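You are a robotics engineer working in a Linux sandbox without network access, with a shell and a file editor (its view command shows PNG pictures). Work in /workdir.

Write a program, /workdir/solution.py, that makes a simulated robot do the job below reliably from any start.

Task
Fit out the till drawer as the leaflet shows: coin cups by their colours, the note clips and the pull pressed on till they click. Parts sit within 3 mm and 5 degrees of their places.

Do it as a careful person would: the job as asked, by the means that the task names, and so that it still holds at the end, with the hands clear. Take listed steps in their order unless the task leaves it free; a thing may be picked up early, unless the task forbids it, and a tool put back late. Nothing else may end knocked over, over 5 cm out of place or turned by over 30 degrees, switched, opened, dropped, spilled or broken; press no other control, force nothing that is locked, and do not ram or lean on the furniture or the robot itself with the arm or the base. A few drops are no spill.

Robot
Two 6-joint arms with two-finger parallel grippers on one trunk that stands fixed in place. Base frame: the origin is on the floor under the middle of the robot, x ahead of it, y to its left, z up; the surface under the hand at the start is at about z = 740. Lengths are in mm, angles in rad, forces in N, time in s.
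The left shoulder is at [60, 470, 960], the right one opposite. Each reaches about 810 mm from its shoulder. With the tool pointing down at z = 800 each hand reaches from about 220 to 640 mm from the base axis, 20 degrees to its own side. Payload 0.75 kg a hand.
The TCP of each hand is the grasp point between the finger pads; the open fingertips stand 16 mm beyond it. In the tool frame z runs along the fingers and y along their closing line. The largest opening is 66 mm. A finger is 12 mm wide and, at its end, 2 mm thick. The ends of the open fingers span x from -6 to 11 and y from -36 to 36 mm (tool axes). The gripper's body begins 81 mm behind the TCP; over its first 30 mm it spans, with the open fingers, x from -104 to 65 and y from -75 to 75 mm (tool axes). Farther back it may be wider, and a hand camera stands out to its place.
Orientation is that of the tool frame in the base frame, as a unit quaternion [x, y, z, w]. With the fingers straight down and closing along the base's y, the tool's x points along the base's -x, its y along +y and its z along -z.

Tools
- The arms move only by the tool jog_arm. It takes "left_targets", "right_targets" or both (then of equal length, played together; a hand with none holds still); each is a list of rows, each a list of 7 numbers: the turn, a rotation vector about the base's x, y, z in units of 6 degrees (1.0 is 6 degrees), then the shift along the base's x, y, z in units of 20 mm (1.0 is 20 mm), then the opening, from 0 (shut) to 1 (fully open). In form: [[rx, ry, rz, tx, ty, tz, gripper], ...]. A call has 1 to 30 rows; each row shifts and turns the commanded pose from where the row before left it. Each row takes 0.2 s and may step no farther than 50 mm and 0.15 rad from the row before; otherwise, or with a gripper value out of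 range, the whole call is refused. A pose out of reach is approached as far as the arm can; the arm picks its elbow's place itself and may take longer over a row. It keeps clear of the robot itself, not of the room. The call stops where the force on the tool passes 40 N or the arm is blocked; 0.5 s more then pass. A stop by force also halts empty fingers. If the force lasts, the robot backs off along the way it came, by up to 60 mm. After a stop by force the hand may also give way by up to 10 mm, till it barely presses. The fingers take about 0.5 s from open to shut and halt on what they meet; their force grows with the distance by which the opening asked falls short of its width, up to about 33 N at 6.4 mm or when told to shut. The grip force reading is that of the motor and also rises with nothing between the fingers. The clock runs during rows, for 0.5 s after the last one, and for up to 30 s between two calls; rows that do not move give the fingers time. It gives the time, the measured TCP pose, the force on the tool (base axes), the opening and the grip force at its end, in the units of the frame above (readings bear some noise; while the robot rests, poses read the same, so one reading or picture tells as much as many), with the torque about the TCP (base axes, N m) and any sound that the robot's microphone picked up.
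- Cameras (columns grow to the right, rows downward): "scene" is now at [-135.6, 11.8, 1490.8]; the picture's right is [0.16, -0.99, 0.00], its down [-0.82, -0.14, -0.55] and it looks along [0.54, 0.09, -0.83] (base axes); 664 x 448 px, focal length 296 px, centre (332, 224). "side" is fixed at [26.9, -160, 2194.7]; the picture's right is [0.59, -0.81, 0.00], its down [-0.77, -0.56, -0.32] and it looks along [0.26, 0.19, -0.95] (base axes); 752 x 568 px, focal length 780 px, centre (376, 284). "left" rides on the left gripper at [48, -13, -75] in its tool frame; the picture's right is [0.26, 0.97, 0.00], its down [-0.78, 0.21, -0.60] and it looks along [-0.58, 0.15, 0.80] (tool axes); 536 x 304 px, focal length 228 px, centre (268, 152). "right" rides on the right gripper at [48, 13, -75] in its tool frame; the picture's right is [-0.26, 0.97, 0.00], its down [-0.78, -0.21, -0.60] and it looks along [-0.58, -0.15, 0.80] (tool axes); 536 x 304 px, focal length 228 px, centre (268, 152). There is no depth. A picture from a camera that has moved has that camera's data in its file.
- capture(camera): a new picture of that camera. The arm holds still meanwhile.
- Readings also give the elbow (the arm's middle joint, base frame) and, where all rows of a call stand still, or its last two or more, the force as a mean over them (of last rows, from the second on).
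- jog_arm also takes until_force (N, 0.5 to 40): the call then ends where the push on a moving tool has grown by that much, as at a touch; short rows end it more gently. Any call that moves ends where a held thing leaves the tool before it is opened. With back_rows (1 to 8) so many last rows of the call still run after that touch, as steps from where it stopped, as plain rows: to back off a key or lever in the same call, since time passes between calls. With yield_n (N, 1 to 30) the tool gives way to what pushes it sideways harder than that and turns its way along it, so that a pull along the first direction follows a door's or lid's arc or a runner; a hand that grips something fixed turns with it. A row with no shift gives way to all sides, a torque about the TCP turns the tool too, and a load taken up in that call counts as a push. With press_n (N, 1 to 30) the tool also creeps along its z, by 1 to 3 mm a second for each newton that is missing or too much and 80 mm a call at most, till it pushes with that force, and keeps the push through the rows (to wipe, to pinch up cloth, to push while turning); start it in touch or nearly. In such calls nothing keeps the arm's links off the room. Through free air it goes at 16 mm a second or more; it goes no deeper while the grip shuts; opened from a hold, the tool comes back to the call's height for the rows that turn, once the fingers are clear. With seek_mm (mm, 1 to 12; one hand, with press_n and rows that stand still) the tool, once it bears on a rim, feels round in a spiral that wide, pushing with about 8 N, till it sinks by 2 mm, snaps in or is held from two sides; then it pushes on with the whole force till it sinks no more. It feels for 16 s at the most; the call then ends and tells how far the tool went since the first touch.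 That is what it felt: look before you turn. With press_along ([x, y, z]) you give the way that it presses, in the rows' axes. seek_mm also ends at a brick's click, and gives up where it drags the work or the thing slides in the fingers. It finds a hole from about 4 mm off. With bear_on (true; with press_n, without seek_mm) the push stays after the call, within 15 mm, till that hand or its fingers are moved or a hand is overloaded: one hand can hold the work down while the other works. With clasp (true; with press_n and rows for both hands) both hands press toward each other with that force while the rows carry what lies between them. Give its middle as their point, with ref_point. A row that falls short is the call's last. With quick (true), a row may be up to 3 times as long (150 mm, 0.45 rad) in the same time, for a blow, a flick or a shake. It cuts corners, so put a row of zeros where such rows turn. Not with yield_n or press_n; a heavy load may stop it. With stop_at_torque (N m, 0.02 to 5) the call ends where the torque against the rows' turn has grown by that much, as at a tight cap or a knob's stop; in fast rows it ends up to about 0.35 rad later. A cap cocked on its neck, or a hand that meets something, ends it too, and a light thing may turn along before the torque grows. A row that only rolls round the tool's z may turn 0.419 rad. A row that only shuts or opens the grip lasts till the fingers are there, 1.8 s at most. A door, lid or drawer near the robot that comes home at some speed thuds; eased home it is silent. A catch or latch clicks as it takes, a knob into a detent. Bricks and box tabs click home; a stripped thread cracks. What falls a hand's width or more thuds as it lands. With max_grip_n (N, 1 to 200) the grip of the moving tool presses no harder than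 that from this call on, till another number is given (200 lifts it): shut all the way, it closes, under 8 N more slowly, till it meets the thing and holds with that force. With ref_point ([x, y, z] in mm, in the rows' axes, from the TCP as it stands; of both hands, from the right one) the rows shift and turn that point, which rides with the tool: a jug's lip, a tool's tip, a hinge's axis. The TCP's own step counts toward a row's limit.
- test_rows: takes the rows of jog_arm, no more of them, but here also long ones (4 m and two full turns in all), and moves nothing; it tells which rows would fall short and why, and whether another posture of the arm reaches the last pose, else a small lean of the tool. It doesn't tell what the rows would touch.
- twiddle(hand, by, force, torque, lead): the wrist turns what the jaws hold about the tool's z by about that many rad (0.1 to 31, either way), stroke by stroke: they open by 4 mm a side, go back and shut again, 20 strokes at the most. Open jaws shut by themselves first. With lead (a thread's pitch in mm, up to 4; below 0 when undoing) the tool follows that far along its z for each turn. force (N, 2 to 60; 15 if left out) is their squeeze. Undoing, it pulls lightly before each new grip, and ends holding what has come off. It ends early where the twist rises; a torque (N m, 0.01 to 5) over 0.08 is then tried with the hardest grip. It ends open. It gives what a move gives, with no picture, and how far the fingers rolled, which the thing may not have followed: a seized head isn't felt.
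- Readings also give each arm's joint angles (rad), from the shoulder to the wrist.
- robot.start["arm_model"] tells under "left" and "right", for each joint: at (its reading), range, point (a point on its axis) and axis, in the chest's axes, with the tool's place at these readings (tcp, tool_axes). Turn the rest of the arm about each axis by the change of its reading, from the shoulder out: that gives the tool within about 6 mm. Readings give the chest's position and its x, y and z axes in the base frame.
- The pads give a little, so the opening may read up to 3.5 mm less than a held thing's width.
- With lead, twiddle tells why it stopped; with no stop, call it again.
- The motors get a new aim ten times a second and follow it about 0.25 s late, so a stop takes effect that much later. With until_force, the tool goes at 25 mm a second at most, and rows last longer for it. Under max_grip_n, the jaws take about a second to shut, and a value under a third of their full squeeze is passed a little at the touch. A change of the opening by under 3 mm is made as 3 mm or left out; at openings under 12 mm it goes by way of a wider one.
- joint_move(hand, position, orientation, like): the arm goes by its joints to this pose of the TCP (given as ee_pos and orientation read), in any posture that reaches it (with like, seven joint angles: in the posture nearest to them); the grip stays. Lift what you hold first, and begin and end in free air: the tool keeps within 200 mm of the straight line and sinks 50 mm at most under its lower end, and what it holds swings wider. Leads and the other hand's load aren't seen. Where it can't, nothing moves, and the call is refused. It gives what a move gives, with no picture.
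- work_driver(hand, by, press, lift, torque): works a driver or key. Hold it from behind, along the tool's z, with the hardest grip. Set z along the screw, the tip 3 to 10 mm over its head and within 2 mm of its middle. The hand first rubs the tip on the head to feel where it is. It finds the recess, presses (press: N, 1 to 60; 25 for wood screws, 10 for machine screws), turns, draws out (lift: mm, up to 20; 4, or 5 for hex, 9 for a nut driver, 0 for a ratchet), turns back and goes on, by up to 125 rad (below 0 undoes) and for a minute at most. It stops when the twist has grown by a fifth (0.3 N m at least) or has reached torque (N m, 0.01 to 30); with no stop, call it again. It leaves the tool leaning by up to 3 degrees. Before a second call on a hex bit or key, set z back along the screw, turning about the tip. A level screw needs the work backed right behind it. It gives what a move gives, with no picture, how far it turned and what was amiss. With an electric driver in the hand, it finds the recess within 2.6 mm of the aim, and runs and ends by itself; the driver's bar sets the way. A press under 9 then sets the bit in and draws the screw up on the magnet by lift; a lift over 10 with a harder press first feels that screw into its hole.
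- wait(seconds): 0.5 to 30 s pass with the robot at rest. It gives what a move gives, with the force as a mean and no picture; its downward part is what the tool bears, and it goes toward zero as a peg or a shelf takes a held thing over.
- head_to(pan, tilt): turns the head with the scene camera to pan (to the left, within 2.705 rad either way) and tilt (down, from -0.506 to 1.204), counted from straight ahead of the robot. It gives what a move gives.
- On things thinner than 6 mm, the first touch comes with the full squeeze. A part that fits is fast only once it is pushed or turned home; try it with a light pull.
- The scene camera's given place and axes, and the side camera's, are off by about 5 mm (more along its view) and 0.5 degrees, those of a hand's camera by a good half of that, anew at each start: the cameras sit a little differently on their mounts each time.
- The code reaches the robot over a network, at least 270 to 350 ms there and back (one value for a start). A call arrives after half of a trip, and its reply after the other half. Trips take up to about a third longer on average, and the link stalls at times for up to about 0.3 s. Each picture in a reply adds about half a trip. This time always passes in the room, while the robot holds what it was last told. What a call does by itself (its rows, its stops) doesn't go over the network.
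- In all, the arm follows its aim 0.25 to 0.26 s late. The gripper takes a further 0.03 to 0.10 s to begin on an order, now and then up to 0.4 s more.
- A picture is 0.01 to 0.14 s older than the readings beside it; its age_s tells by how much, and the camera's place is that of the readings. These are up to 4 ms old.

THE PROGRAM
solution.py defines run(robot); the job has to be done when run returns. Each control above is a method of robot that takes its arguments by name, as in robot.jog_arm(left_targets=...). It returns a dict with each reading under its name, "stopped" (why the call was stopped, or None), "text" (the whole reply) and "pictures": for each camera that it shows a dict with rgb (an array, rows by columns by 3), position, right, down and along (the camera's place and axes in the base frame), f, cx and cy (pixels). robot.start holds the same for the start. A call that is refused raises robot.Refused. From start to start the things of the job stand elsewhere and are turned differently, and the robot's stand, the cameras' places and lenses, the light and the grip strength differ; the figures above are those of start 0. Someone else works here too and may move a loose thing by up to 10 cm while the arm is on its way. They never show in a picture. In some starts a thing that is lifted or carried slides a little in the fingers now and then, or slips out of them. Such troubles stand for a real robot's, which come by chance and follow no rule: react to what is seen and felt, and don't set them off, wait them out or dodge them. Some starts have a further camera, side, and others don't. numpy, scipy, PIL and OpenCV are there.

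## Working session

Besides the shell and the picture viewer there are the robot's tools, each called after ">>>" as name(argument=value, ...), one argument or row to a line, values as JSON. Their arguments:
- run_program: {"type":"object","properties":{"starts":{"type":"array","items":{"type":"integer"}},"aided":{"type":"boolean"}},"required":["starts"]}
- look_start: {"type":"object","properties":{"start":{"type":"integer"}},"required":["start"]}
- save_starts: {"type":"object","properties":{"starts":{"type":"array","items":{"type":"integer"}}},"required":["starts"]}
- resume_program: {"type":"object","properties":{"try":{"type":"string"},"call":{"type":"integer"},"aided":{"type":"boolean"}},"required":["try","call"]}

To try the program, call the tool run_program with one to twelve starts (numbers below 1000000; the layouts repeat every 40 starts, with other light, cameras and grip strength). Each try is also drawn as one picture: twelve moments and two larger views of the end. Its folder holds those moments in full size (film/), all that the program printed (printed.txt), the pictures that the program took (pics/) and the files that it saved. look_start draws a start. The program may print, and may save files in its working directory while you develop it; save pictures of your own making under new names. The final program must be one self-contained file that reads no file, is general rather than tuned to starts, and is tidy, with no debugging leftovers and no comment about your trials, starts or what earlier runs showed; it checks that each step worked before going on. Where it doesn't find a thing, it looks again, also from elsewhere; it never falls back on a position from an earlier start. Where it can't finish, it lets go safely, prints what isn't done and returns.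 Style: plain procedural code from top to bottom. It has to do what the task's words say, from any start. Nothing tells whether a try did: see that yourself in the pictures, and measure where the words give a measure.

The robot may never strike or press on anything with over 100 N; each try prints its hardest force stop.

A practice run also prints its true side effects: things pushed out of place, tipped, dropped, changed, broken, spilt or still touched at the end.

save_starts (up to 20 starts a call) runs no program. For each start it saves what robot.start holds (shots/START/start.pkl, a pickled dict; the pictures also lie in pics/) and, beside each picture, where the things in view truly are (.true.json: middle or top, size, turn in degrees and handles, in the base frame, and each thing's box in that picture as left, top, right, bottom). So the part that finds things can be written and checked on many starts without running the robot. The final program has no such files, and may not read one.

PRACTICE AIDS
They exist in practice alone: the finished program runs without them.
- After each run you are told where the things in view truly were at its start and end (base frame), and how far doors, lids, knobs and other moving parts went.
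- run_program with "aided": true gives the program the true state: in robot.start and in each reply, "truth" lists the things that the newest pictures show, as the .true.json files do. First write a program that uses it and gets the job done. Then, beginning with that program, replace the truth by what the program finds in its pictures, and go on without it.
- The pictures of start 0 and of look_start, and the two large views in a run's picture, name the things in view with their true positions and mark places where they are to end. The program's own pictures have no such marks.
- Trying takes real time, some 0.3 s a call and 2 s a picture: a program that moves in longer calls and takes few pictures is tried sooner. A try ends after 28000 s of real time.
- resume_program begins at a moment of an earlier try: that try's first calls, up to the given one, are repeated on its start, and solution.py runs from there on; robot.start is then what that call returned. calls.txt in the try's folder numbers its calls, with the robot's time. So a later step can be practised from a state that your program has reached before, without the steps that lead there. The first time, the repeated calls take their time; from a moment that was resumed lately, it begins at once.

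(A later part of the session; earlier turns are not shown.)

View /workdir/v/m.png

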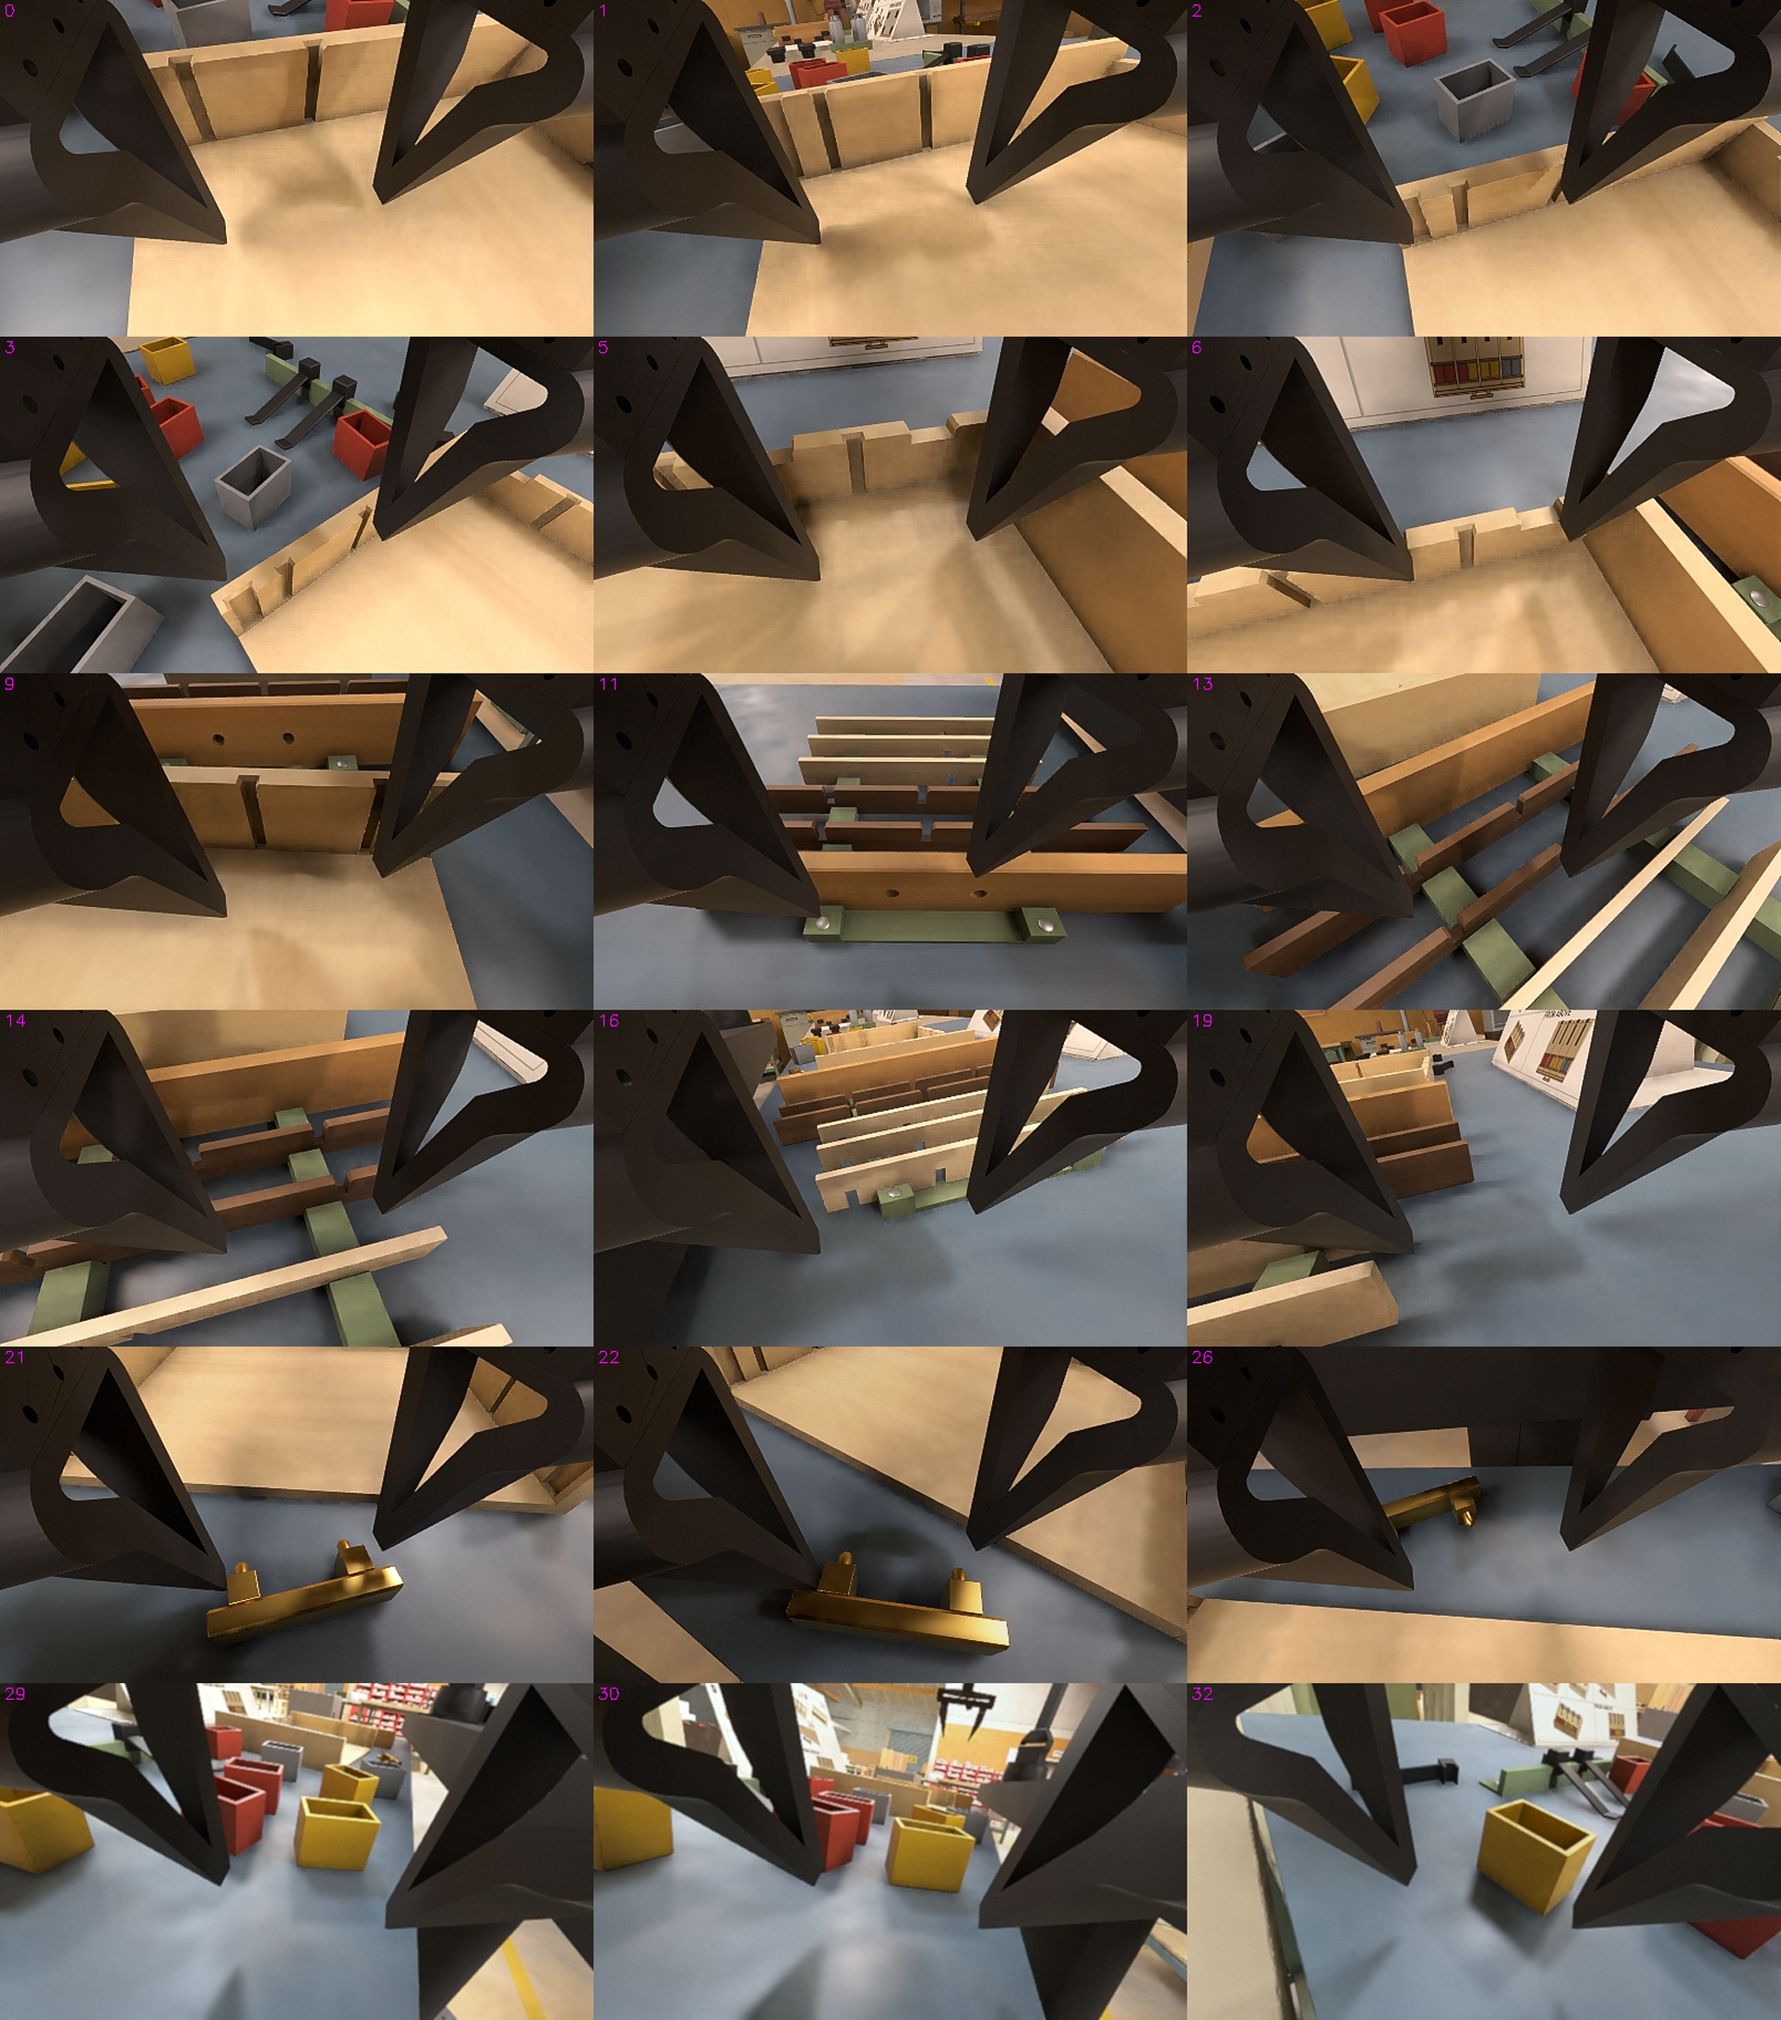

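```bash
cd /workdir; ls; ls dev runs; wc -l dev/*.py; cat solution.py
```

```text
dev
ortho.py
pics
runs
shots
solution.py
start0
survey.py
v
dev:
__pycache__
boxfit.pkl
ex.py
kin.py
models.py
mont.py
shapefit.py
t1.py
t2.py
t3.py
t4.py
t5.py
t6.py
t7.py
vc.py

runs:
003_start2
004_start0
005_start21
006_start14
006_start20
007_start3
007_start4
007_start5
007_start7
008_start3
008_start61
   45 dev/ex.py
   31 dev/kin.py
   23 dev/models.py
   15 dev/mont.py
   32 dev/shapefit.py
   12 dev/t1.py
    7 dev/t2.py
   11 dev/t3.py
   35 dev/t4.py
   19 dev/t5.py
   21 dev/t6.py
   16 dev/t7.py
  142 dev/vc.py
  409 total
import sys; sys.path.insert(0,'/workdir/dev')
from ex import *
def run(robot):
    e=Jx(robot); f=open('out.txt','w')
    def P(*a): print(*a,file=f,flush=True)
    B=[t for t in robot.start['truth'] if 'box' in t['name']][0]
    if B['centre'][0]>500:
        h='right'; e.jm(h,T(ori(0),[430,-200,900])); c=e.cmd[h].copy(); d=np.array([1,1,-1,1,1,1])*.04
        for name,prof in [('fast',[1]),('slow',[.5,.75,.85,.9,.94,.97,.99,1]),('fast+still',[1,1,1,1,1]),('dither',[1.3,1.3,.75,.75,1.2,1.2,.85,.85,1.1,1.1,.95,1])]:
            E=[]
            for k in range(6):
                e.play(h,[c-d]); q=e.play(h,[c-d+d*x for x in prof]); E.append(np.r_[(c-q)*1000,np.array(e.r[h+'_ee_pos'])-fk(h,c)[:3,3]])
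            P(name); P(np.array(E).round(1))
        for j in range(6):
            o=[]
            for k in range(14):
                c=c+np.eye(6)[j]*.0015*(1 if k else 15); e.play(h,[c]); p=e.snap(h) if 0 else None
                o.append(round((c-e.Q(h))[j]*1000,1))
            P(j,np.array(o))
        return
    Bx=T(rz(np.radians(B['yaw'])),np.array(B['centre'])-[0,0,27]); y0=B['yaw']+90
    def v(h,p,R,tag,M=np.eye(4)):
        e.to(h,(M@np.r_[p,1])[:3],R); e.snap(h,tag)
    h='right'; e.jm(h,T(ori(y0),(Bx@[0,0,150,1])[:3]))
    v(h,[-95,-45,40],ori(y0+90),'box',Bx); v(h,[-100,-80,36],ori(y0+90,25,y0+90),'box',Bx); v(h,[-146,-90,78],ori(y0+90),'box',Bx); v(h,[-170,-90,78],ori(y0+70),'box',Bx)
    v(h,[0,0,120],ori(y0+20),'box',Bx); v(h,[60,60,35],ori(y0),'box',Bx); v(h,[60,115,66],ori(y0),'box',Bx); v(h,[60,60,35],ori(y0,25,y0),'box',Bx)
    v(h,[100,-50,120],ori(y0-70),'box',Bx); v(h,[100,-50,40],ori(y0-70),'box',Bx); v(h,[110,-20,100],ori(y0-70),'front',Bx); v(h,[190,20,85],ori(y0-70),'front',Bx)
    for p,R in [([330,-370,830],ori(0)),([300,-390,800],ori(60)),([400,-420,795],ori(84)),([400,-530,800],ori(84)),([270,-560,790],ori(84,20,84)),([420,-570,790],ori(84,20,84)),([490,-480,840],ori(84)),([490,-470,775],ori(84,25,84)),([490,-470,840],ori(84))]: v(h,p,R,'rack')
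    e.to(h,[260,-74,850],ori(9))
    for p,R in [([240,-74,775],ori(9)),([250,-100,778],ori(40)),([250,-60,778],ori(-30)),([250,-74,830],ori(9)),([270,-74,830],ori(190)),([262,-74,790],ori(190))]: v(h,p,R,'pull')
    e.to(h,[300,-300,950],ori(90))
    h='left'; e.jm(h,T(ori(0),[380,330,880]))
    for p,R in [([380,330,850],ori(0)),([300,310,805],ori(0)),([290,400,790],ori(-90,20,-90)),([290,400,775],ori(-90,35,-90)),([330,470,850],ori(-20)),([440,440,785],ori(-60,20,-60)),([500,440,850],ori(-60))]: v(h,p,R,'cups')
    for p,R in [([600,380,780],ori(0,15,0)),([600,380,775],ori(-50,10,-50)),([620,370,775],ori(-100)),([630,360,775],ori(-150)),([600,370,800],ori(40))]: v(h,p,R,'clips')
    e.save()
```

```bash
cd /workdir/dev; cat kin.py ex.py vc.py models.py
```

```text
import numpy as np
from scipy.spatial.transform import Rotation as Rot
def rx(a): c,s=np.cos(a),np.sin(a); return np.array([[1,0,0],[0,c,-s],[0,s,c]])
def ry(a): c,s=np.cos(a),np.sin(a); return np.array([[c,0,s],[0,1,0],[-s,0,c]])
def rz(a): c,s=np.cos(a),np.sin(a); return np.array([[c,-s,0],[s,c,0],[0,0,1]])
def T(R=None,p=(0,0,0)):
    M=np.eye(4)
    if R is not None: M[:3,:3]=R
    M[:3,3]=p
    return M
SIDE={'left':1,'right':-1}
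def fk(h,q):
    s=-SIDE[h]
    M=T(rz(s*q[0])@ry(q[1]),(60,470*SIDE[h],960))
    M=M@T(ry(q[2]),(59.55,0,300))@T(rz(s*q[3])@ry(q[4])@rz(s*q[5]),(0,0,300))
    return M@T(None,(0,0,199.7))
def ik(h,M):
    s=-SIDE[h]
    w=M[:3,3]-199.7*M[:3,2]-np.array([60,470*SIDE[h],960])
    hd=np.arctan2(w[1],w[0]); r=np.hypot(w[0],w[1]); d=np.linalg.norm(w)
    L1=np.hypot(59.55,300); L2=300; off=np.arctan2(59.55,300)
    c=np.clip((d*d-L1*L1-L2*L2)/(2*L1*L2),-1,1); e=np.arccos(c)
    q2=np.arctan2(r,w[2])-np.arctan2(L2*np.sin(e),L1+L2*c)-off
    q3=e+off
    W=(rz(hd)@ry(q2+q3)).T@M[:3,:3]
    q5=np.arccos(np.clip(W[2,2],-1,1)); q4=np.arctan2(W[1,2],W[0,2]); q6=np.arctan2(W[2,1],-W[2,0])
    return np.array([s*hd,q2,q3,s*q4,q5,s*q6]),d
def ori(yaw=0,lean=0,az=0):
    """degrees; fingers lean toward azimuth az"""
    a=np.radians(az)
    return rz(a)@ry(-np.radians(lean))@rz(-a)@rz(np.radians(yaw))@np.diag([-1.,1,-1])
import numpy as np, pickle, time, os, sys
from kin import *
np.set_printoptions(precision=2,suppress=True,linewidth=150)
class Ex:
    def __init__(s,robot):
        s.robot=robot; s.r=robot.start; s.cmd={h:s.pose(h) for h in SIDE}; s.g={h:1.0 for h in SIDE}; s.log=[]
    def pose(s,h):
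        return T(Rot.from_quat(s.r[h+'_orientation']).as_matrix(),s.r[h+'_ee_pos'])
    def go(s,h,p,R,g=None,step=30,rel='meas',still=0,quiet=False,**kw):
        if g is not None: s.g[h]=g
        M0=s.pose(h) if rel=='meas' else s.cmd[h]
        M=T(R,p); q,dist=ik(h,M)
        if dist>603: print('far',dist)
        d=M[:3,3]-M0[:3,3]; w=Rot.from_matrix(R@M0[:3,:3].T).as_rotvec()
        n=int(min(30,max(1,np.ceil(np.linalg.norm(d)/step),np.ceil(np.linalg.norm(w)/0.12))))
        rows=[list(np.degrees(w)/6/n)+list(d/20/n)+[s.g[h]]]*n+[[0]*6+[s.g[h]]]*still
        t=time.time()
        r=s.robot.jog_arm(**{h+'_targets':rows},**kw); s.r=r; s.cmd[h]=M
        M1=s.pose(h)
        if not quiet: print('go',h[0],np.array(p),'err',M1[:3,3]-p,np.degrees(Rot.from_matrix(M1[:3,:3]@R.T).as_rotvec()),'F',r[h+'_wrist_force'],r[h+'_width'],r['stopped'],round(time.time()-t,1),r['time_s'],[k+str(r[k]) for k in r if 'reach' in k or 'sound' in k or 'hear' in k])
        return r
    def snap(s,cam,tag=''):
        r=s.robot.capture(camera=cam)
        p=dict(r['pictures'][cam]); p['cam']=cam; p['tag']=tag; p['truth']=r.get('truth'); p['state']={k:v for k,v in s.r.items() if k not in('pictures','text','truth')}
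        s.log.append(p); return p
    def save(s): pickle.dump(s.log,open('log.pkl','wb'))
class Jx:
    def __init__(s,robot): s.robot=robot; s.cmd={}; s.r=robot.start; s.g={h:1. for h in SIDE}; s.log=[]
    def jm(s,h,M):
        s.cmd[h]=ik(h,M)[0]; s.r=s.robot.joint_move(hand=h,position=M[:3,3].tolist(),orientation=Rot.from_matrix(M[:3,:3]).as_quat().tolist())
    def play(s,h,qs,g=None,**kw):
        if g is not None: s.g[h]=g
        Ms=[fk(h,q) for q in [s.cmd[h]]+list(qs)]
        R=[list(np.degrees(Rot.from_matrix(b[:3,:3]@a[:3,:3].T).as_rotvec())/6)+list((b-a)[:3,3]/20)+[s.g[h]] for a,b in zip(Ms,Ms[1:])]
        s.r=s.robot.jog_arm(**{h+'_targets':R},**kw); s.cmd[h]=np.array(qs[-1]); return s.Q(h)
    def Q(s,h): return np.delete(s.r[h+'_joint angles'],2)
    def to(s,h,p,R,g=None):
        q=ik(h,T(R,p))[0]; c=s.cmd[h]
        for n in range(1,60):
            Ms=[fk(h,c+(q-c)*i/n) for i in range(n+1)]
            if all(np.linalg.norm((b-a)[:3,3])<45 and Rot.from_matrix(b[:3,:3]@a[:3,:3].T).magnitude()<.14 for a,b in zip(Ms,Ms[1:])): break
        qs=[c+(q-c)*i/n for i in range(1,n+1)]
        for k in range(0,n,30): s.play(h,qs[k:k+30],g)
        if s.r['stopped'] or any('reach' in k for k in s.r): print('!!',p,s.r['stopped'],[s.r[k][-70:] for k in s.r if 'reach' in k])
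    snap=Ex.snap; save=Ex.save
"""dev vision core (geometry measuring)"""
import numpy as np, cv2
from scipy.spatial import ConvexHull
from scipy.spatial.transform import Rotation as Rot
from kin import *
def inv(M):
    return T(M[:3,:3].T,-M[:3,:3].T@M[:3,3])
def tf(M,p): return p@M[:3,:3].T+M[:3,3]
def ex6(d): return T(Rot.from_rotvec(d[3:]).as_matrix(),d[:3])
def lg6(M): return np.r_[M[:3,3],Rot.from_matrix(M[:3,:3]).as_rotvec()]
def prism(outline,axis,lo,hi):
    o=np.array(outline,float)
    return np.vstack([np.insert(o,axis,v,1) for v in (lo,hi)])
def block(x0,x1,y0,y1,z0,z1): return prism([(x0,y0),(x1,y0),(x1,y1),(x0,y1)],2,z0,z1)
def faces(v):
    eq=ConvexHull(v).equations
    keep=[]
    for e in eq:
        if not any(np.abs(e-k).max()<1e-5 for k in keep): keep.append(e)
    return np.array(keep)
def planes_of(parts):
    eqs=[faces(v) for v in parts]; n=max(map(len,eqs))
    return np.array([np.vstack([e]+[e[:1]]*(n-len(e))) for e in eqs])
def depth_in(planes,p):
    return (p@planes[...,:3].reshape(-1,3).T+planes[...,3].ravel()).reshape(len(p),*planes.shape[:2]).max(2).min(1)
def cast(planes,o,d):
    P,F=planes.shape[:2]; n=planes[...,:3].reshape(-1,3).astype('f4')
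    den=(d.astype('f4')@n.T).reshape(-1,P,F); den[den==0]=1e-9
    t=-(np.atleast_2d(o).astype('f4')@n.T+planes[...,3].ravel().astype('f4')).reshape(-1,P,F)/den
    tin=np.where(den<0,t,-1e9); t1=np.where(den>0,t,1e9).min(2)
    f=tin.argmax(2); t0=np.take_along_axis(tin,f[...,None],2)[...,0]
    t0=np.where((t0<t1)&(t0>0),t0,np.inf); k=t0.argmin(1); i=np.arange(len(k))
    return t0[i,k],k,f[i,k]
COL=dict(table=(110,135,165),birch=(235,205,150),walnut=(120,80,55),oak=(215,160,95),green=(140,170,115),red=(200,70,55),yellow=(215,175,50),grey=(150,152,160),black=(65,62,68),brass=(190,150,50))
MIX=np.array([[.3,.5,.2],[1,-1,0],[0,1,-1]],'f4')
def solid(parts,colour,step=3.):
    planes=planes_of(parts); S=[]
    for k,v in enumerate(parts):
        eq=faces(v); on=np.abs(v@eq[:,:3].T+eq[:,3])<1e-5
        for i in range(len(v)):
            for j in range(i):
                if (on[i]&on[j]).sum()>=2:
                    L=np.linalg.norm(v[i]-v[j]); n=int(np.ceil(L/(step*(1+L/100))))
                    if L>1: S+=[(k,i,j,(m+.5)/n) for m in range(n)]
    pts,tan=samples(parts,S)
    a=np.cross(tan,[.3,.5,.81]); a/=np.linalg.norm(a,axis=1)[:,None]; b=np.cross(tan,a)
    occ=sum((depth_in(planes,pts+.05*(np.cos(t)*a+np.sin(t)*b))<0)*1 for t in np.arange(36)*np.pi/18+.013)
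    keep=(np.abs(occ-18)>1)&(occ<35)
    rng=np.random.default_rng(0); ao=np.ones(planes.shape[:2])
    for k,v in enumerate(parts):
        for f,e in enumerate(planes[k]):
            c=v[np.abs(v@e[:3]+e[3])<1e-5]
            p=rng.dirichlet(np.ones(len(c))*.6,150)@c+.05*e[:3]; p=p[depth_in(planes,p)>0][:60]
            if len(p):
                p=np.repeat(p,1+60//len(p),0); d=rng.normal(size=p.shape); d=d/np.linalg.norm(d,axis=1)[:,None]+e[:3]
                ao[k,f]=1-np.mean(cast(planes,p,d/np.linalg.norm(d,axis=1)[:,None])[0]<15)
    return dict(planes=planes,pts=pts[keep],tan=tan[keep],S=[s for s,k in zip(S,keep) if k],ao=ao,colour=colour,parts=parts)
def samples(parts,S):
    a=np.array([parts[k][i] for k,i,j,t in S]); b=np.array([parts[k][j] for k,i,j,t in S]); t=np.array([s[3] for s in S])[:,None]
    return a+(b-a)*t,(b-a)/np.linalg.norm(b-a,axis=1)[:,None]
def feat(rgb):
    w=np.percentile(rgb[::4,::4],90)
    return np.log(rgb.astype('f4')+np.float32(.1*w))@MIX.T
def campose(p):
    R=np.array([p['right'],p['down'],p['along']]).T
    return T(Rot.from_matrix(R).as_matrix(),p['position'])
def proj(p,X): return X[...,:2]/X[...,2:]*p['f']+[p['cx']-.5,p['cy']-.5]
def look(F,uv):
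    sh=uv.shape[:-1]; u=uv.reshape(sh[0],-1,2).astype('f4')
    return cv2.remap(F,u,None,cv2.INTER_LINEAR,borderMode=cv2.BORDER_REPLICATE).reshape(*sh,*F.shape[2:])
def trace(C,things,uv,p):
    d=np.c_[(uv-[p['cx']-.5,p['cy']-.5])/p['f'],np.ones(len(uv))]
    best=np.full(len(uv),np.inf); col=np.tile(np.array(COL['table'],float),(len(uv),1))
    for s,M in things:
        X=inv(M)@C
        t,k,f=cast(s['planes'],X[:3,3],d@X[:3,:3].T); m=t<best
        up=s['planes'][k[m],f[m],:3]@M[2,:3]
        col[m]=np.outer((.72+.28*up)*(.35+.65*s['ao'][k[m],f[m]]),COL[s['colour']]); best[m]=t[m]
    return best,np.log(col+20)@MIX.T
def edges(p,C,things,k,mask=None):
    s,M=things[k]; X=inv(C)@M; P=tf(X,s['pts']); idx=np.flatnonzero(P[:,2]>20)
    uv=proj(p,P[idx]); h,w=p['rgb'].shape[:2]
    ok=(uv>2).all(1)&(uv<[w-3,h-3]).all(1); idx=idx[ok]; uv=uv[ok]
    if mask is not None:
        ok=mask[uv[:,1].round().astype(int),uv[:,0].round().astype(int)]==0; idx=idx[ok]; uv=uv[ok]
    t=proj(p,P[idx]+s['tan'][idx]@X[:3,:3].T)-uv; L=np.linalg.norm(t,axis=1); n=np.c_[-t[:,1],t[:,0]]/(L[:,None]+1e-9)
    ok=(trace(C,things,uv,p)[0]>P[idx,2]-.3)&(L>.25*p['f']/P[idx,2]); idx=idx[ok]; uv=uv[ok]; n=n[ok]
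    D=trace(C,things,uv+n*.9,p)[1]-trace(C,things,uv-n*.9,p)[1]
    ok=np.linalg.norm(D,axis=1)>.08
    return idx[ok],uv[ok],n[ok],D[ok]
def peaks(F,uv,n,D,R):
    o=np.arange(-R-1.5,R+1.6,.5); t=np.c_[n[:,1],-n[:,0]]
    F=np.exp(F@np.linalg.inv(MIX).T)
    P=sum(look(F,uv[:,None]+o[None,:,None]*n[:,None]+a*t[:,None]) for a in(-1,0,1))/3
    P=(P/P.mean(1)[:,None])@MIX.T
    g=P[:,4:]-P[:,:-4]; o=o[2:-2]; m=np.linalg.norm(D,axis=1)[:,None]
    r=np.einsum('nkc,nc->nk',g,D/m); mag=np.linalg.norm(g,axis=2)
    a,b,c=r[:,:-2],r[:,1:-1],r[:,2:]
    pk=(b>a)&(b>=c)&(b>.03)&(b>.6*mag[:,1:-1])
    off=o[1:-1]+.5*np.clip(.5*(a-c)/np.minimum(a-2*b+c,-1e-9),-.5,.5)
    return off,np.where(pk,np.clip(b/(.4*m),0,1),0)
def jac(p,P):
    x,y,z=P.T; f=p['f']; o=0*z
    Jp=np.stack([np.stack([f/z,o,-f*x/z**2],1),np.stack([o,f/z,-f*y/z**2],1)],1)
    return np.concatenate([Jp,np.cross(P[:,None],Jp)],2)
def em(J,off,st,sigs,prior):
    d=np.zeros(J.shape[1])
    for s in sigs:
        e=off-(J@d)[:,None]; w=st*np.exp(-.5*(e/s)**2); W=w.sum(1); y=(w*off).sum(1)/(W+1e-12); W=W/(W+.15)
        d=np.linalg.solve(J.T@(J*W[:,None])/s**2*.05+prior,J.T@(W*y)/s**2*.05)
    return d,y,W
def dark_mask(p):
    g=p['rgb'].astype('f4'); w=np.percentile(g[...,1],90)
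    return cv2.dilate(cv2.morphologyEx((g.max(2)<.33*w).astype('u1'),cv2.MORPH_OPEN,np.ones((9,9))),np.ones((7,7)))
def fitcam(p,C,things,ks,sig=(8,.06),mask=None,coarse=True):
    F=feat(p['rgb']); rng=np.random.default_rng(1); sd=np.repeat(sig,3)
    def gather(C):
        E=[edges(p,C,things,k,mask) for k in ks]
        P=np.vstack([tf(inv(C)@things[k][1],things[k][0]['pts'][e[0]]) for k,e in zip(ks,E)])
        return E,P,*[np.concatenate([e[i] for e in E]) for i in(1,2,3)]
    if coarse:
        E,P,uv,n,D=gather(C); s=rng.permutation(len(P))[:250]; P,uv,n,D=P[s],uv[s],n[s],D[s]; J=jac(p,P); m=np.linalg.norm(D,axis=1)
        Z=rng.normal(size=(3000,6))*sd
        for r,K in [(5,600),(4,600),(3,600),(2,600),(1.5,0)]:
            G=cv2.GaussianBlur(F,None,r*.6); q=uv+np.einsum('nij,kj->kni',J,Z)
            sc=np.clip(((look(G,q+r*n)-look(G,q-r*n))*(D/m[:,None]**2)).sum(2),-.3,.7).mean(1)
            top=Z[np.argsort(-sc)[:25]]
            Z=np.vstack([top,top[rng.integers(0,25,K)]+rng.multivariate_normal(np.zeros(6),np.cov(top.T)*.3+np.diag(sd*.05)**2,K)])
        C=C@inv(ex6(top[0]))
    for R,sigs in [(8,[4,3,2,2]),(5,[2,1.5,1,1]),(3,[1,.7,.7])][0 if coarse else 1:]:
        E,P,uv,n,D=gather(C); J=np.einsum('ni,nij->nj',n,jac(p,P)); off,st=peaks(F,uv,n,D,R)
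        d,y,W=em(J,off,st,sigs,np.diag(1/sd**2)); C=C@inv(ex6(d))
    return C,dict(E=E,J=J,y=y-J@d,W=W,uv=uv+n*(J@d)[:,None],n=n,P=P)
def draw(p,C,things,ks,scale=3,info=None,gain=None):
    g=gain or 230/np.percentile(p['rgb'],97)
    im=cv2.resize(np.clip(p['rgb']*g,0,255).astype('u1'),None,fx=scale,fy=scale,interpolation=cv2.INTER_CUBIC)
    for k in ks:
        s,M=things[k]; X=inv(C)@M; P=tf(X,s['pts']); ok=P[:,2]>15; uv=proj(p,P[ok]); tn=s['tan'][ok]@X[:3,:3].T
        v=trace(C,things,uv,p)[0]>P[ok,2]-.3
        for a,b in zip(proj(p,(P[ok]-.6*tn)[v]),proj(p,(P[ok]+.6*tn)[v])):
            if np.abs(a).max()<2000: cv2.line(im,tuple((((a+.5)*scale-.5)*16).astype(int).tolist()),tuple((((b+.5)*scale-.5)*16).astype(int).tolist()),(255,0,255),1,cv2.LINE_AA,4)
    return im
from vc import *
def spans(lo,hi,gaps):
    e=[lo]+[v for c,w in sorted(gaps) for v in(c-w/2,c+w/2)]+[hi]
    return list(zip(e[::2],e[1::2]))
BOX=dict(xi=140.,xs=146.,fl=6.,yb0=101.,yb1=111.,ybs=106.,hb=46.,hn=40.,yf=-105.,wf=13.,y1=-84.,y2=-26.,w=7.,ch=1.5,chz=3.,xd=71.,xn0=35.5,xn1=106.,wn=24.,X=152.,Y=116.,H=54.)
def box_parts(b):
    globals().update({'_'+k:v for k,v in b.items()})
    P=[block(-_X,_X,-_Y,_Y,0,_fl)]
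    def post(a,c,z1,l,r):
        o=[(a,_fl),(c,_fl)]+([(c,z1-_chz),(c-_ch,z1)] if r else [(c,z1)])+([(a+_ch,z1),(a,z1-_chz)] if l else [(a,z1)])
        return o
    for s in(-1,1):
        P.append(block(s*_xs,s*_X,-_Y,_Y,_fl,_H))
        for i,(a,c) in enumerate(spans(-_Y,_Y,[(_yf,_wf),(_y1,_w),(_y2,_w)])):
            P.append(prism(post(a,c,_H,i>0,i<3),0,s*_xi,s*_xs))
    notch=[(x,_wn) for x in(-_xn1,-_xn0,_xn0,_xn1)]; slot=[(x,_w) for x in(-_xd,0,_xd)]
    P.append(block(-_xi,_xi,_ybs,_yb1,_fl,_hn))
    for a,c in spans(-_xi,_xi,notch): P.append(block(a,c,_ybs,_yb1,_hn,_hb))
    for a,c in spans(-_xi,_xi,slot): P.append(block(a,c,_yb0,_ybs,_fl,_hn))
    for i,(a,c) in enumerate(spans(-_xi,_xi,notch+slot)):
        o=post(a,c,_hb,i in(2,4,6),i in(1,3,5)); o[0]=(a,_hn); o[1]=(c,_hn)
        P.append(prism(o,1,_yb0,_ybs))
    return P
```

View /workdir/start0/pics/000_scene.png

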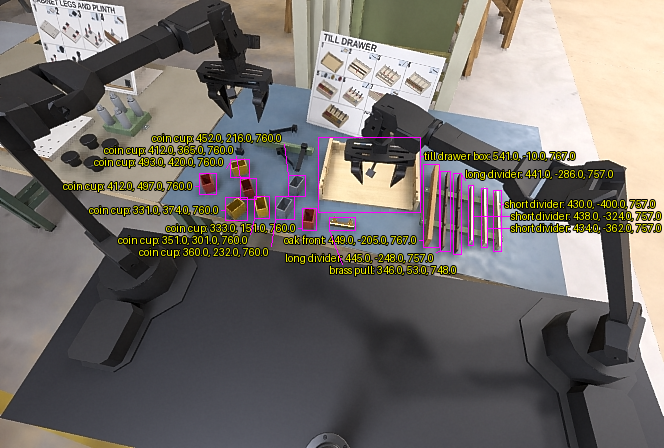

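```bash
cd /workdir/dev; cat mont.py shapefit.py t4.py ../ortho.py; python -c "
import pickle;print(pickle.load(open('boxfit.pkl','rb'))[0])"; python mont.py ../runs/008_start61/log.pkl 3 1.2 0 21 22 23 24 25 26
```

```text
import pickle,sys,cv2,numpy as np
def mont(ims,cols,scale=1,out='/workdir/v/m.png'):
    h=max(i.shape[0] for i in ims); w=max(i.shape[1] for i in ims)
    rows=(len(ims)+cols-1)//cols
    W=np.zeros((rows*h,cols*w,3),'u1')
    for k,i in enumerate(ims): W[(k//cols)*h:(k//cols)*h+i.shape[0],(k%cols)*w:(k%cols)*w+i.shape[1]]=i
    if scale!=1: W=cv2.resize(W,None,fx=scale,fy=scale,interpolation=cv2.INTER_CUBIC)
    cv2.imwrite(out,W[...,::-1])
if __name__=='__main__':
    L=pickle.load(open(sys.argv[1],'rb')); cols=int(sys.argv[2]); sc=float(sys.argv[3]); flip=int(sys.argv[4]); ims=[]
    for k in map(int,sys.argv[5:]):
        i=L[k]['rgb']
        if flip: i=i[::-1,::-1]
        i=np.ascontiguousarray(i); cv2.putText(i,str(k),(3,14),0,.5,(255,0,255),1); ims.append(i)
    mont(ims,cols,sc)
from models import *
import pickle,time
from mont import mont
def shapefit(build,b,free,colour,views,iters=4,sig0=(8,.06),others=None,step=3.,show=True,wide=2.):
    """views: list of dict(p,C,M[,mask]); C gets refined"""
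    b=dict(b)
    for it in range(iters):
        S=solid(build(b),colour,step); base=samples(build(b),S['S'])[0]
        dP=np.stack([(samples(build({**b,k:b[k]+.01}),S['S'])[0]-base)/.01 for k in free],2)
        H=np.eye(len(free))*.05; g=np.zeros(len(free)); sc=[]
        for v in views:
            p=v['p']; things=[(S,v['M'])]+v.get('others',[])
            if 'mask' not in v: v['mask']=dark_mask(p)
            try:
                C,info=fitcam(p,v['C'],things,[0],mask=v['mask'],coarse=not v.get('ok'),sig=sig0 if not v.get('ok') else (4,.03))
            except Exception as ex: print('fail',ex); continue
            v['C']=C; v['score']=info['W'].mean(); v['ok']=v['score']>.4; v['info']=info; sc.append(v['score']); v['things']=things
            if not v['ok']: continue
            idx,uv,n,D=edges(p,C,things,0,v['mask']); X=inv(C)@v['M']; P=tf(X,S['pts'][idx]); J=np.einsum('ni,nij->nj',n,jac(p,P))
            off,st=peaks(feat(p['rgb']),uv,n,D,5); s=wide if it<iters-3 else .8
            w=st*np.exp(-.5*(off/s)**2); W=w.sum(1); y=(w*off).sum(1)/(W+1e-12); W=W/(W+.15)
            Js=np.einsum('ni,ij,njk->nk',J[:,:3],X[:3,:3],dP[idx])
            A=J.T@(J*W[:,None])+np.diag(1/np.repeat((10,.1),3)**2); Bm=J.T@(Js*W[:,None])
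            H+=Js.T@(Js*W[:,None])-Bm.T@np.linalg.solve(A,Bm); g+=Js.T@(W*y)-Bm.T@np.linalg.solve(A,J.T@(W*y))
        d=np.linalg.solve(H,g)
        for k,x in zip(free,d): b[k]=round(b[k]+float(np.clip(x,-2,2)),2)
        if it==iters-1 or show: print(np.round(np.percentile(sc,[10,50,90]),2),{k:b[k] for k in free})
    print('sd',{k:round(float(s),2) for k,s in zip(free,np.sqrt(np.diag(np.linalg.inv(H))))})
    return b
def boxpose(p):
    t=[t for t in p['truth'] if 'box' in t['name']]
    return T(rz(np.radians(t[0]['yaw'])),np.array(t[0]['centre'])-[0,0,27]) if t else None
from shapefit import *
from scipy.optimize import least_squares
np.set_printoptions(precision=2,suppress=True,linewidth=170)
b,V=pickle.load(open('boxfit.pkl','rb'))
def mount(h):
    s=SIDE[h]; r=np.array([.256*s,.9667,0]); a=np.array([-.577,.1528*s,.8022]); 
    return T(Rot.from_matrix(np.array([r,np.cross(a,r),a]).T).as_matrix(),(48,-13.3*s,-74.2))
def frames(h,q):
    s=-SIDE[h]; A=T(rz(s*q[0]),(60,470*SIDE[h],960)); B=A@T(ry(q[1])); C=B@T(ry(q[2]),(59.55,0,300)); D=C@T(rz(s*q[3]),(0,0,200)); E=D@T(ry(q[4]),(0,0,100)); F=E@T(rz(s*q[5]),(0,0,104.7))
    return [A,B,C,D,E,F],np.array([s*A[:3,2],B[:3,1],C[:3,1],s*D[:3,2],E[:3,1],s*F[:3,2]])
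def grav(h,q):
    Fs,ax=frames(h,q); ms=[(1,.8,(20,0,200)),(2,.5,(0,0,100)),(3,.4,(0,0,60)),(4,.1,(0,0,50)),(5,.65,(-10,0,-10))]
    t=np.zeros(6)
    for k,m,c in ms:
        P=tf(Fs[k],np.array(c,float))
        for j in range(k+1): t[j]+=ax[j]@np.cross(P-Fs[j][:3,3],[0,0,-9.81*m])/1000
    return t
for run in ['006_start14','006_start20']:
  for h in SIDE:
    U=[v for v in V if v['run']==run and v['p']['cam']==h and v['ok'] and len(v['info']['W'])>200]
    Q=[np.delete(v['p']['state'][h+'_joint angles'],2) for v in U]; G=[grav(h,q) for q in Q]
    S=[np.sign(Q[i]-Q[i-1]) for i in range(len(Q))]
    def res(x,raw=False,use=(1,1,1)):
        r=[]
        for v,q,g,s in zip(U,Q,G,S):
            Bx=v['M']@ex6(np.r_[x[0:2],0,0,0,x[2]/57.3])
            C=fk(h,q+np.radians(x[3:9]+x[9:15]*g*use[0]+x[15:21]*s*use[1]+x[27:33]*np.tanh(g/.05)*use[2]))@mount(h)@ex6(np.r_[x[21:24],x[24:27]/57.3])
            d=lg6(inv(inv(Bx)@C)@inv(v['M'])@v['C']); r.append(np.r_[d[:3],np.degrees(d[3:])])
        r=np.array(r)
        return r if raw else np.r_[(r/[.5,.5,.5,.12,.12,.12]).ravel(),x/np.r_[.4,.4,.4,[3]*6,[2]*6,[1]*6,[2.5]*3,[.3]*3,[1]*6]]
    print(run,h,len(U),'raw rms',np.sqrt((res(np.zeros(33),1)**2).mean(0)))
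    for use in[(0,0,0),(1,0,0),(1,1,0),(1,1,1)]:
        x=least_squares(lambda x:res(x,use=use),np.zeros(33),loss='soft_l1').x
        print('  ',use,'rms',np.sqrt((res(x,1,use)**2).mean(0)))
        if use[0]: print('      off',x[3:9],'flex',x[9:15],'back',x[15:21],'gs',x[27:33],'mount',x[21:27])
import json,glob,pickle,os,cv2,sys
import numpy as np
def ortho(p,z,x0,x1,y0,y1,s):
    xs=np.arange(x1,x0,-1/s); ys=np.arange(y1,y0,-1/s)
    X,Y=np.meshgrid(xs,ys,indexing='ij')
    P=np.stack([X,Y,np.full_like(X,z)],-1)-np.array(p['position'])
    d=P@np.array(p['along'])
    u=p['cx']+p['f']*(P@np.array(p['right']))/d-.5; v=p['cy']+p['f']*(P@np.array(p['down']))/d-.5
    return cv2.remap(np.ascontiguousarray(p['rgb']),u.astype('f4'),v.astype('f4'),cv2.INTER_CUBIC)
if __name__=='__main__':
  for k in range(4):
    ims=[]
    for s in range(10*k,10*k+10):
        d=pickle.load(open(f'shots/{s}/start.pkl','rb'))
        o=ortho(d['pictures']['side'],750,130,880,-600,650,0.6)
        cv2.putText(o,str(s),(10,30),0,1,(255,0,0),2)
        ims.append(o)
    W=np.vstack([np.hstack(ims[i:i+2]) for i in range(0,10,2)])
    cv2.imwrite(f'v/o{k}.png',W[...,::-1])
{'xi': 140.97, 'xs': 146.52, 'fl': 7.55, 'yb0': 106.02, 'yb1': 116.28, 'ybs': 111.7, 'hb': 41.97, 'hn': 36.01, 'yf': -105.07, 'wf': 12.45, 'y1': -81.04, 'y2': -25.09, 'w': 6.31, 'ch': 1.29, 'chz': 1.82, 'xd': 72.01, 'xn0': 35.99, 'xn1': 107.93, 'wn': 21.16, 'X': 152.0, 'Y': 116.0, 'H': 54.0}
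```

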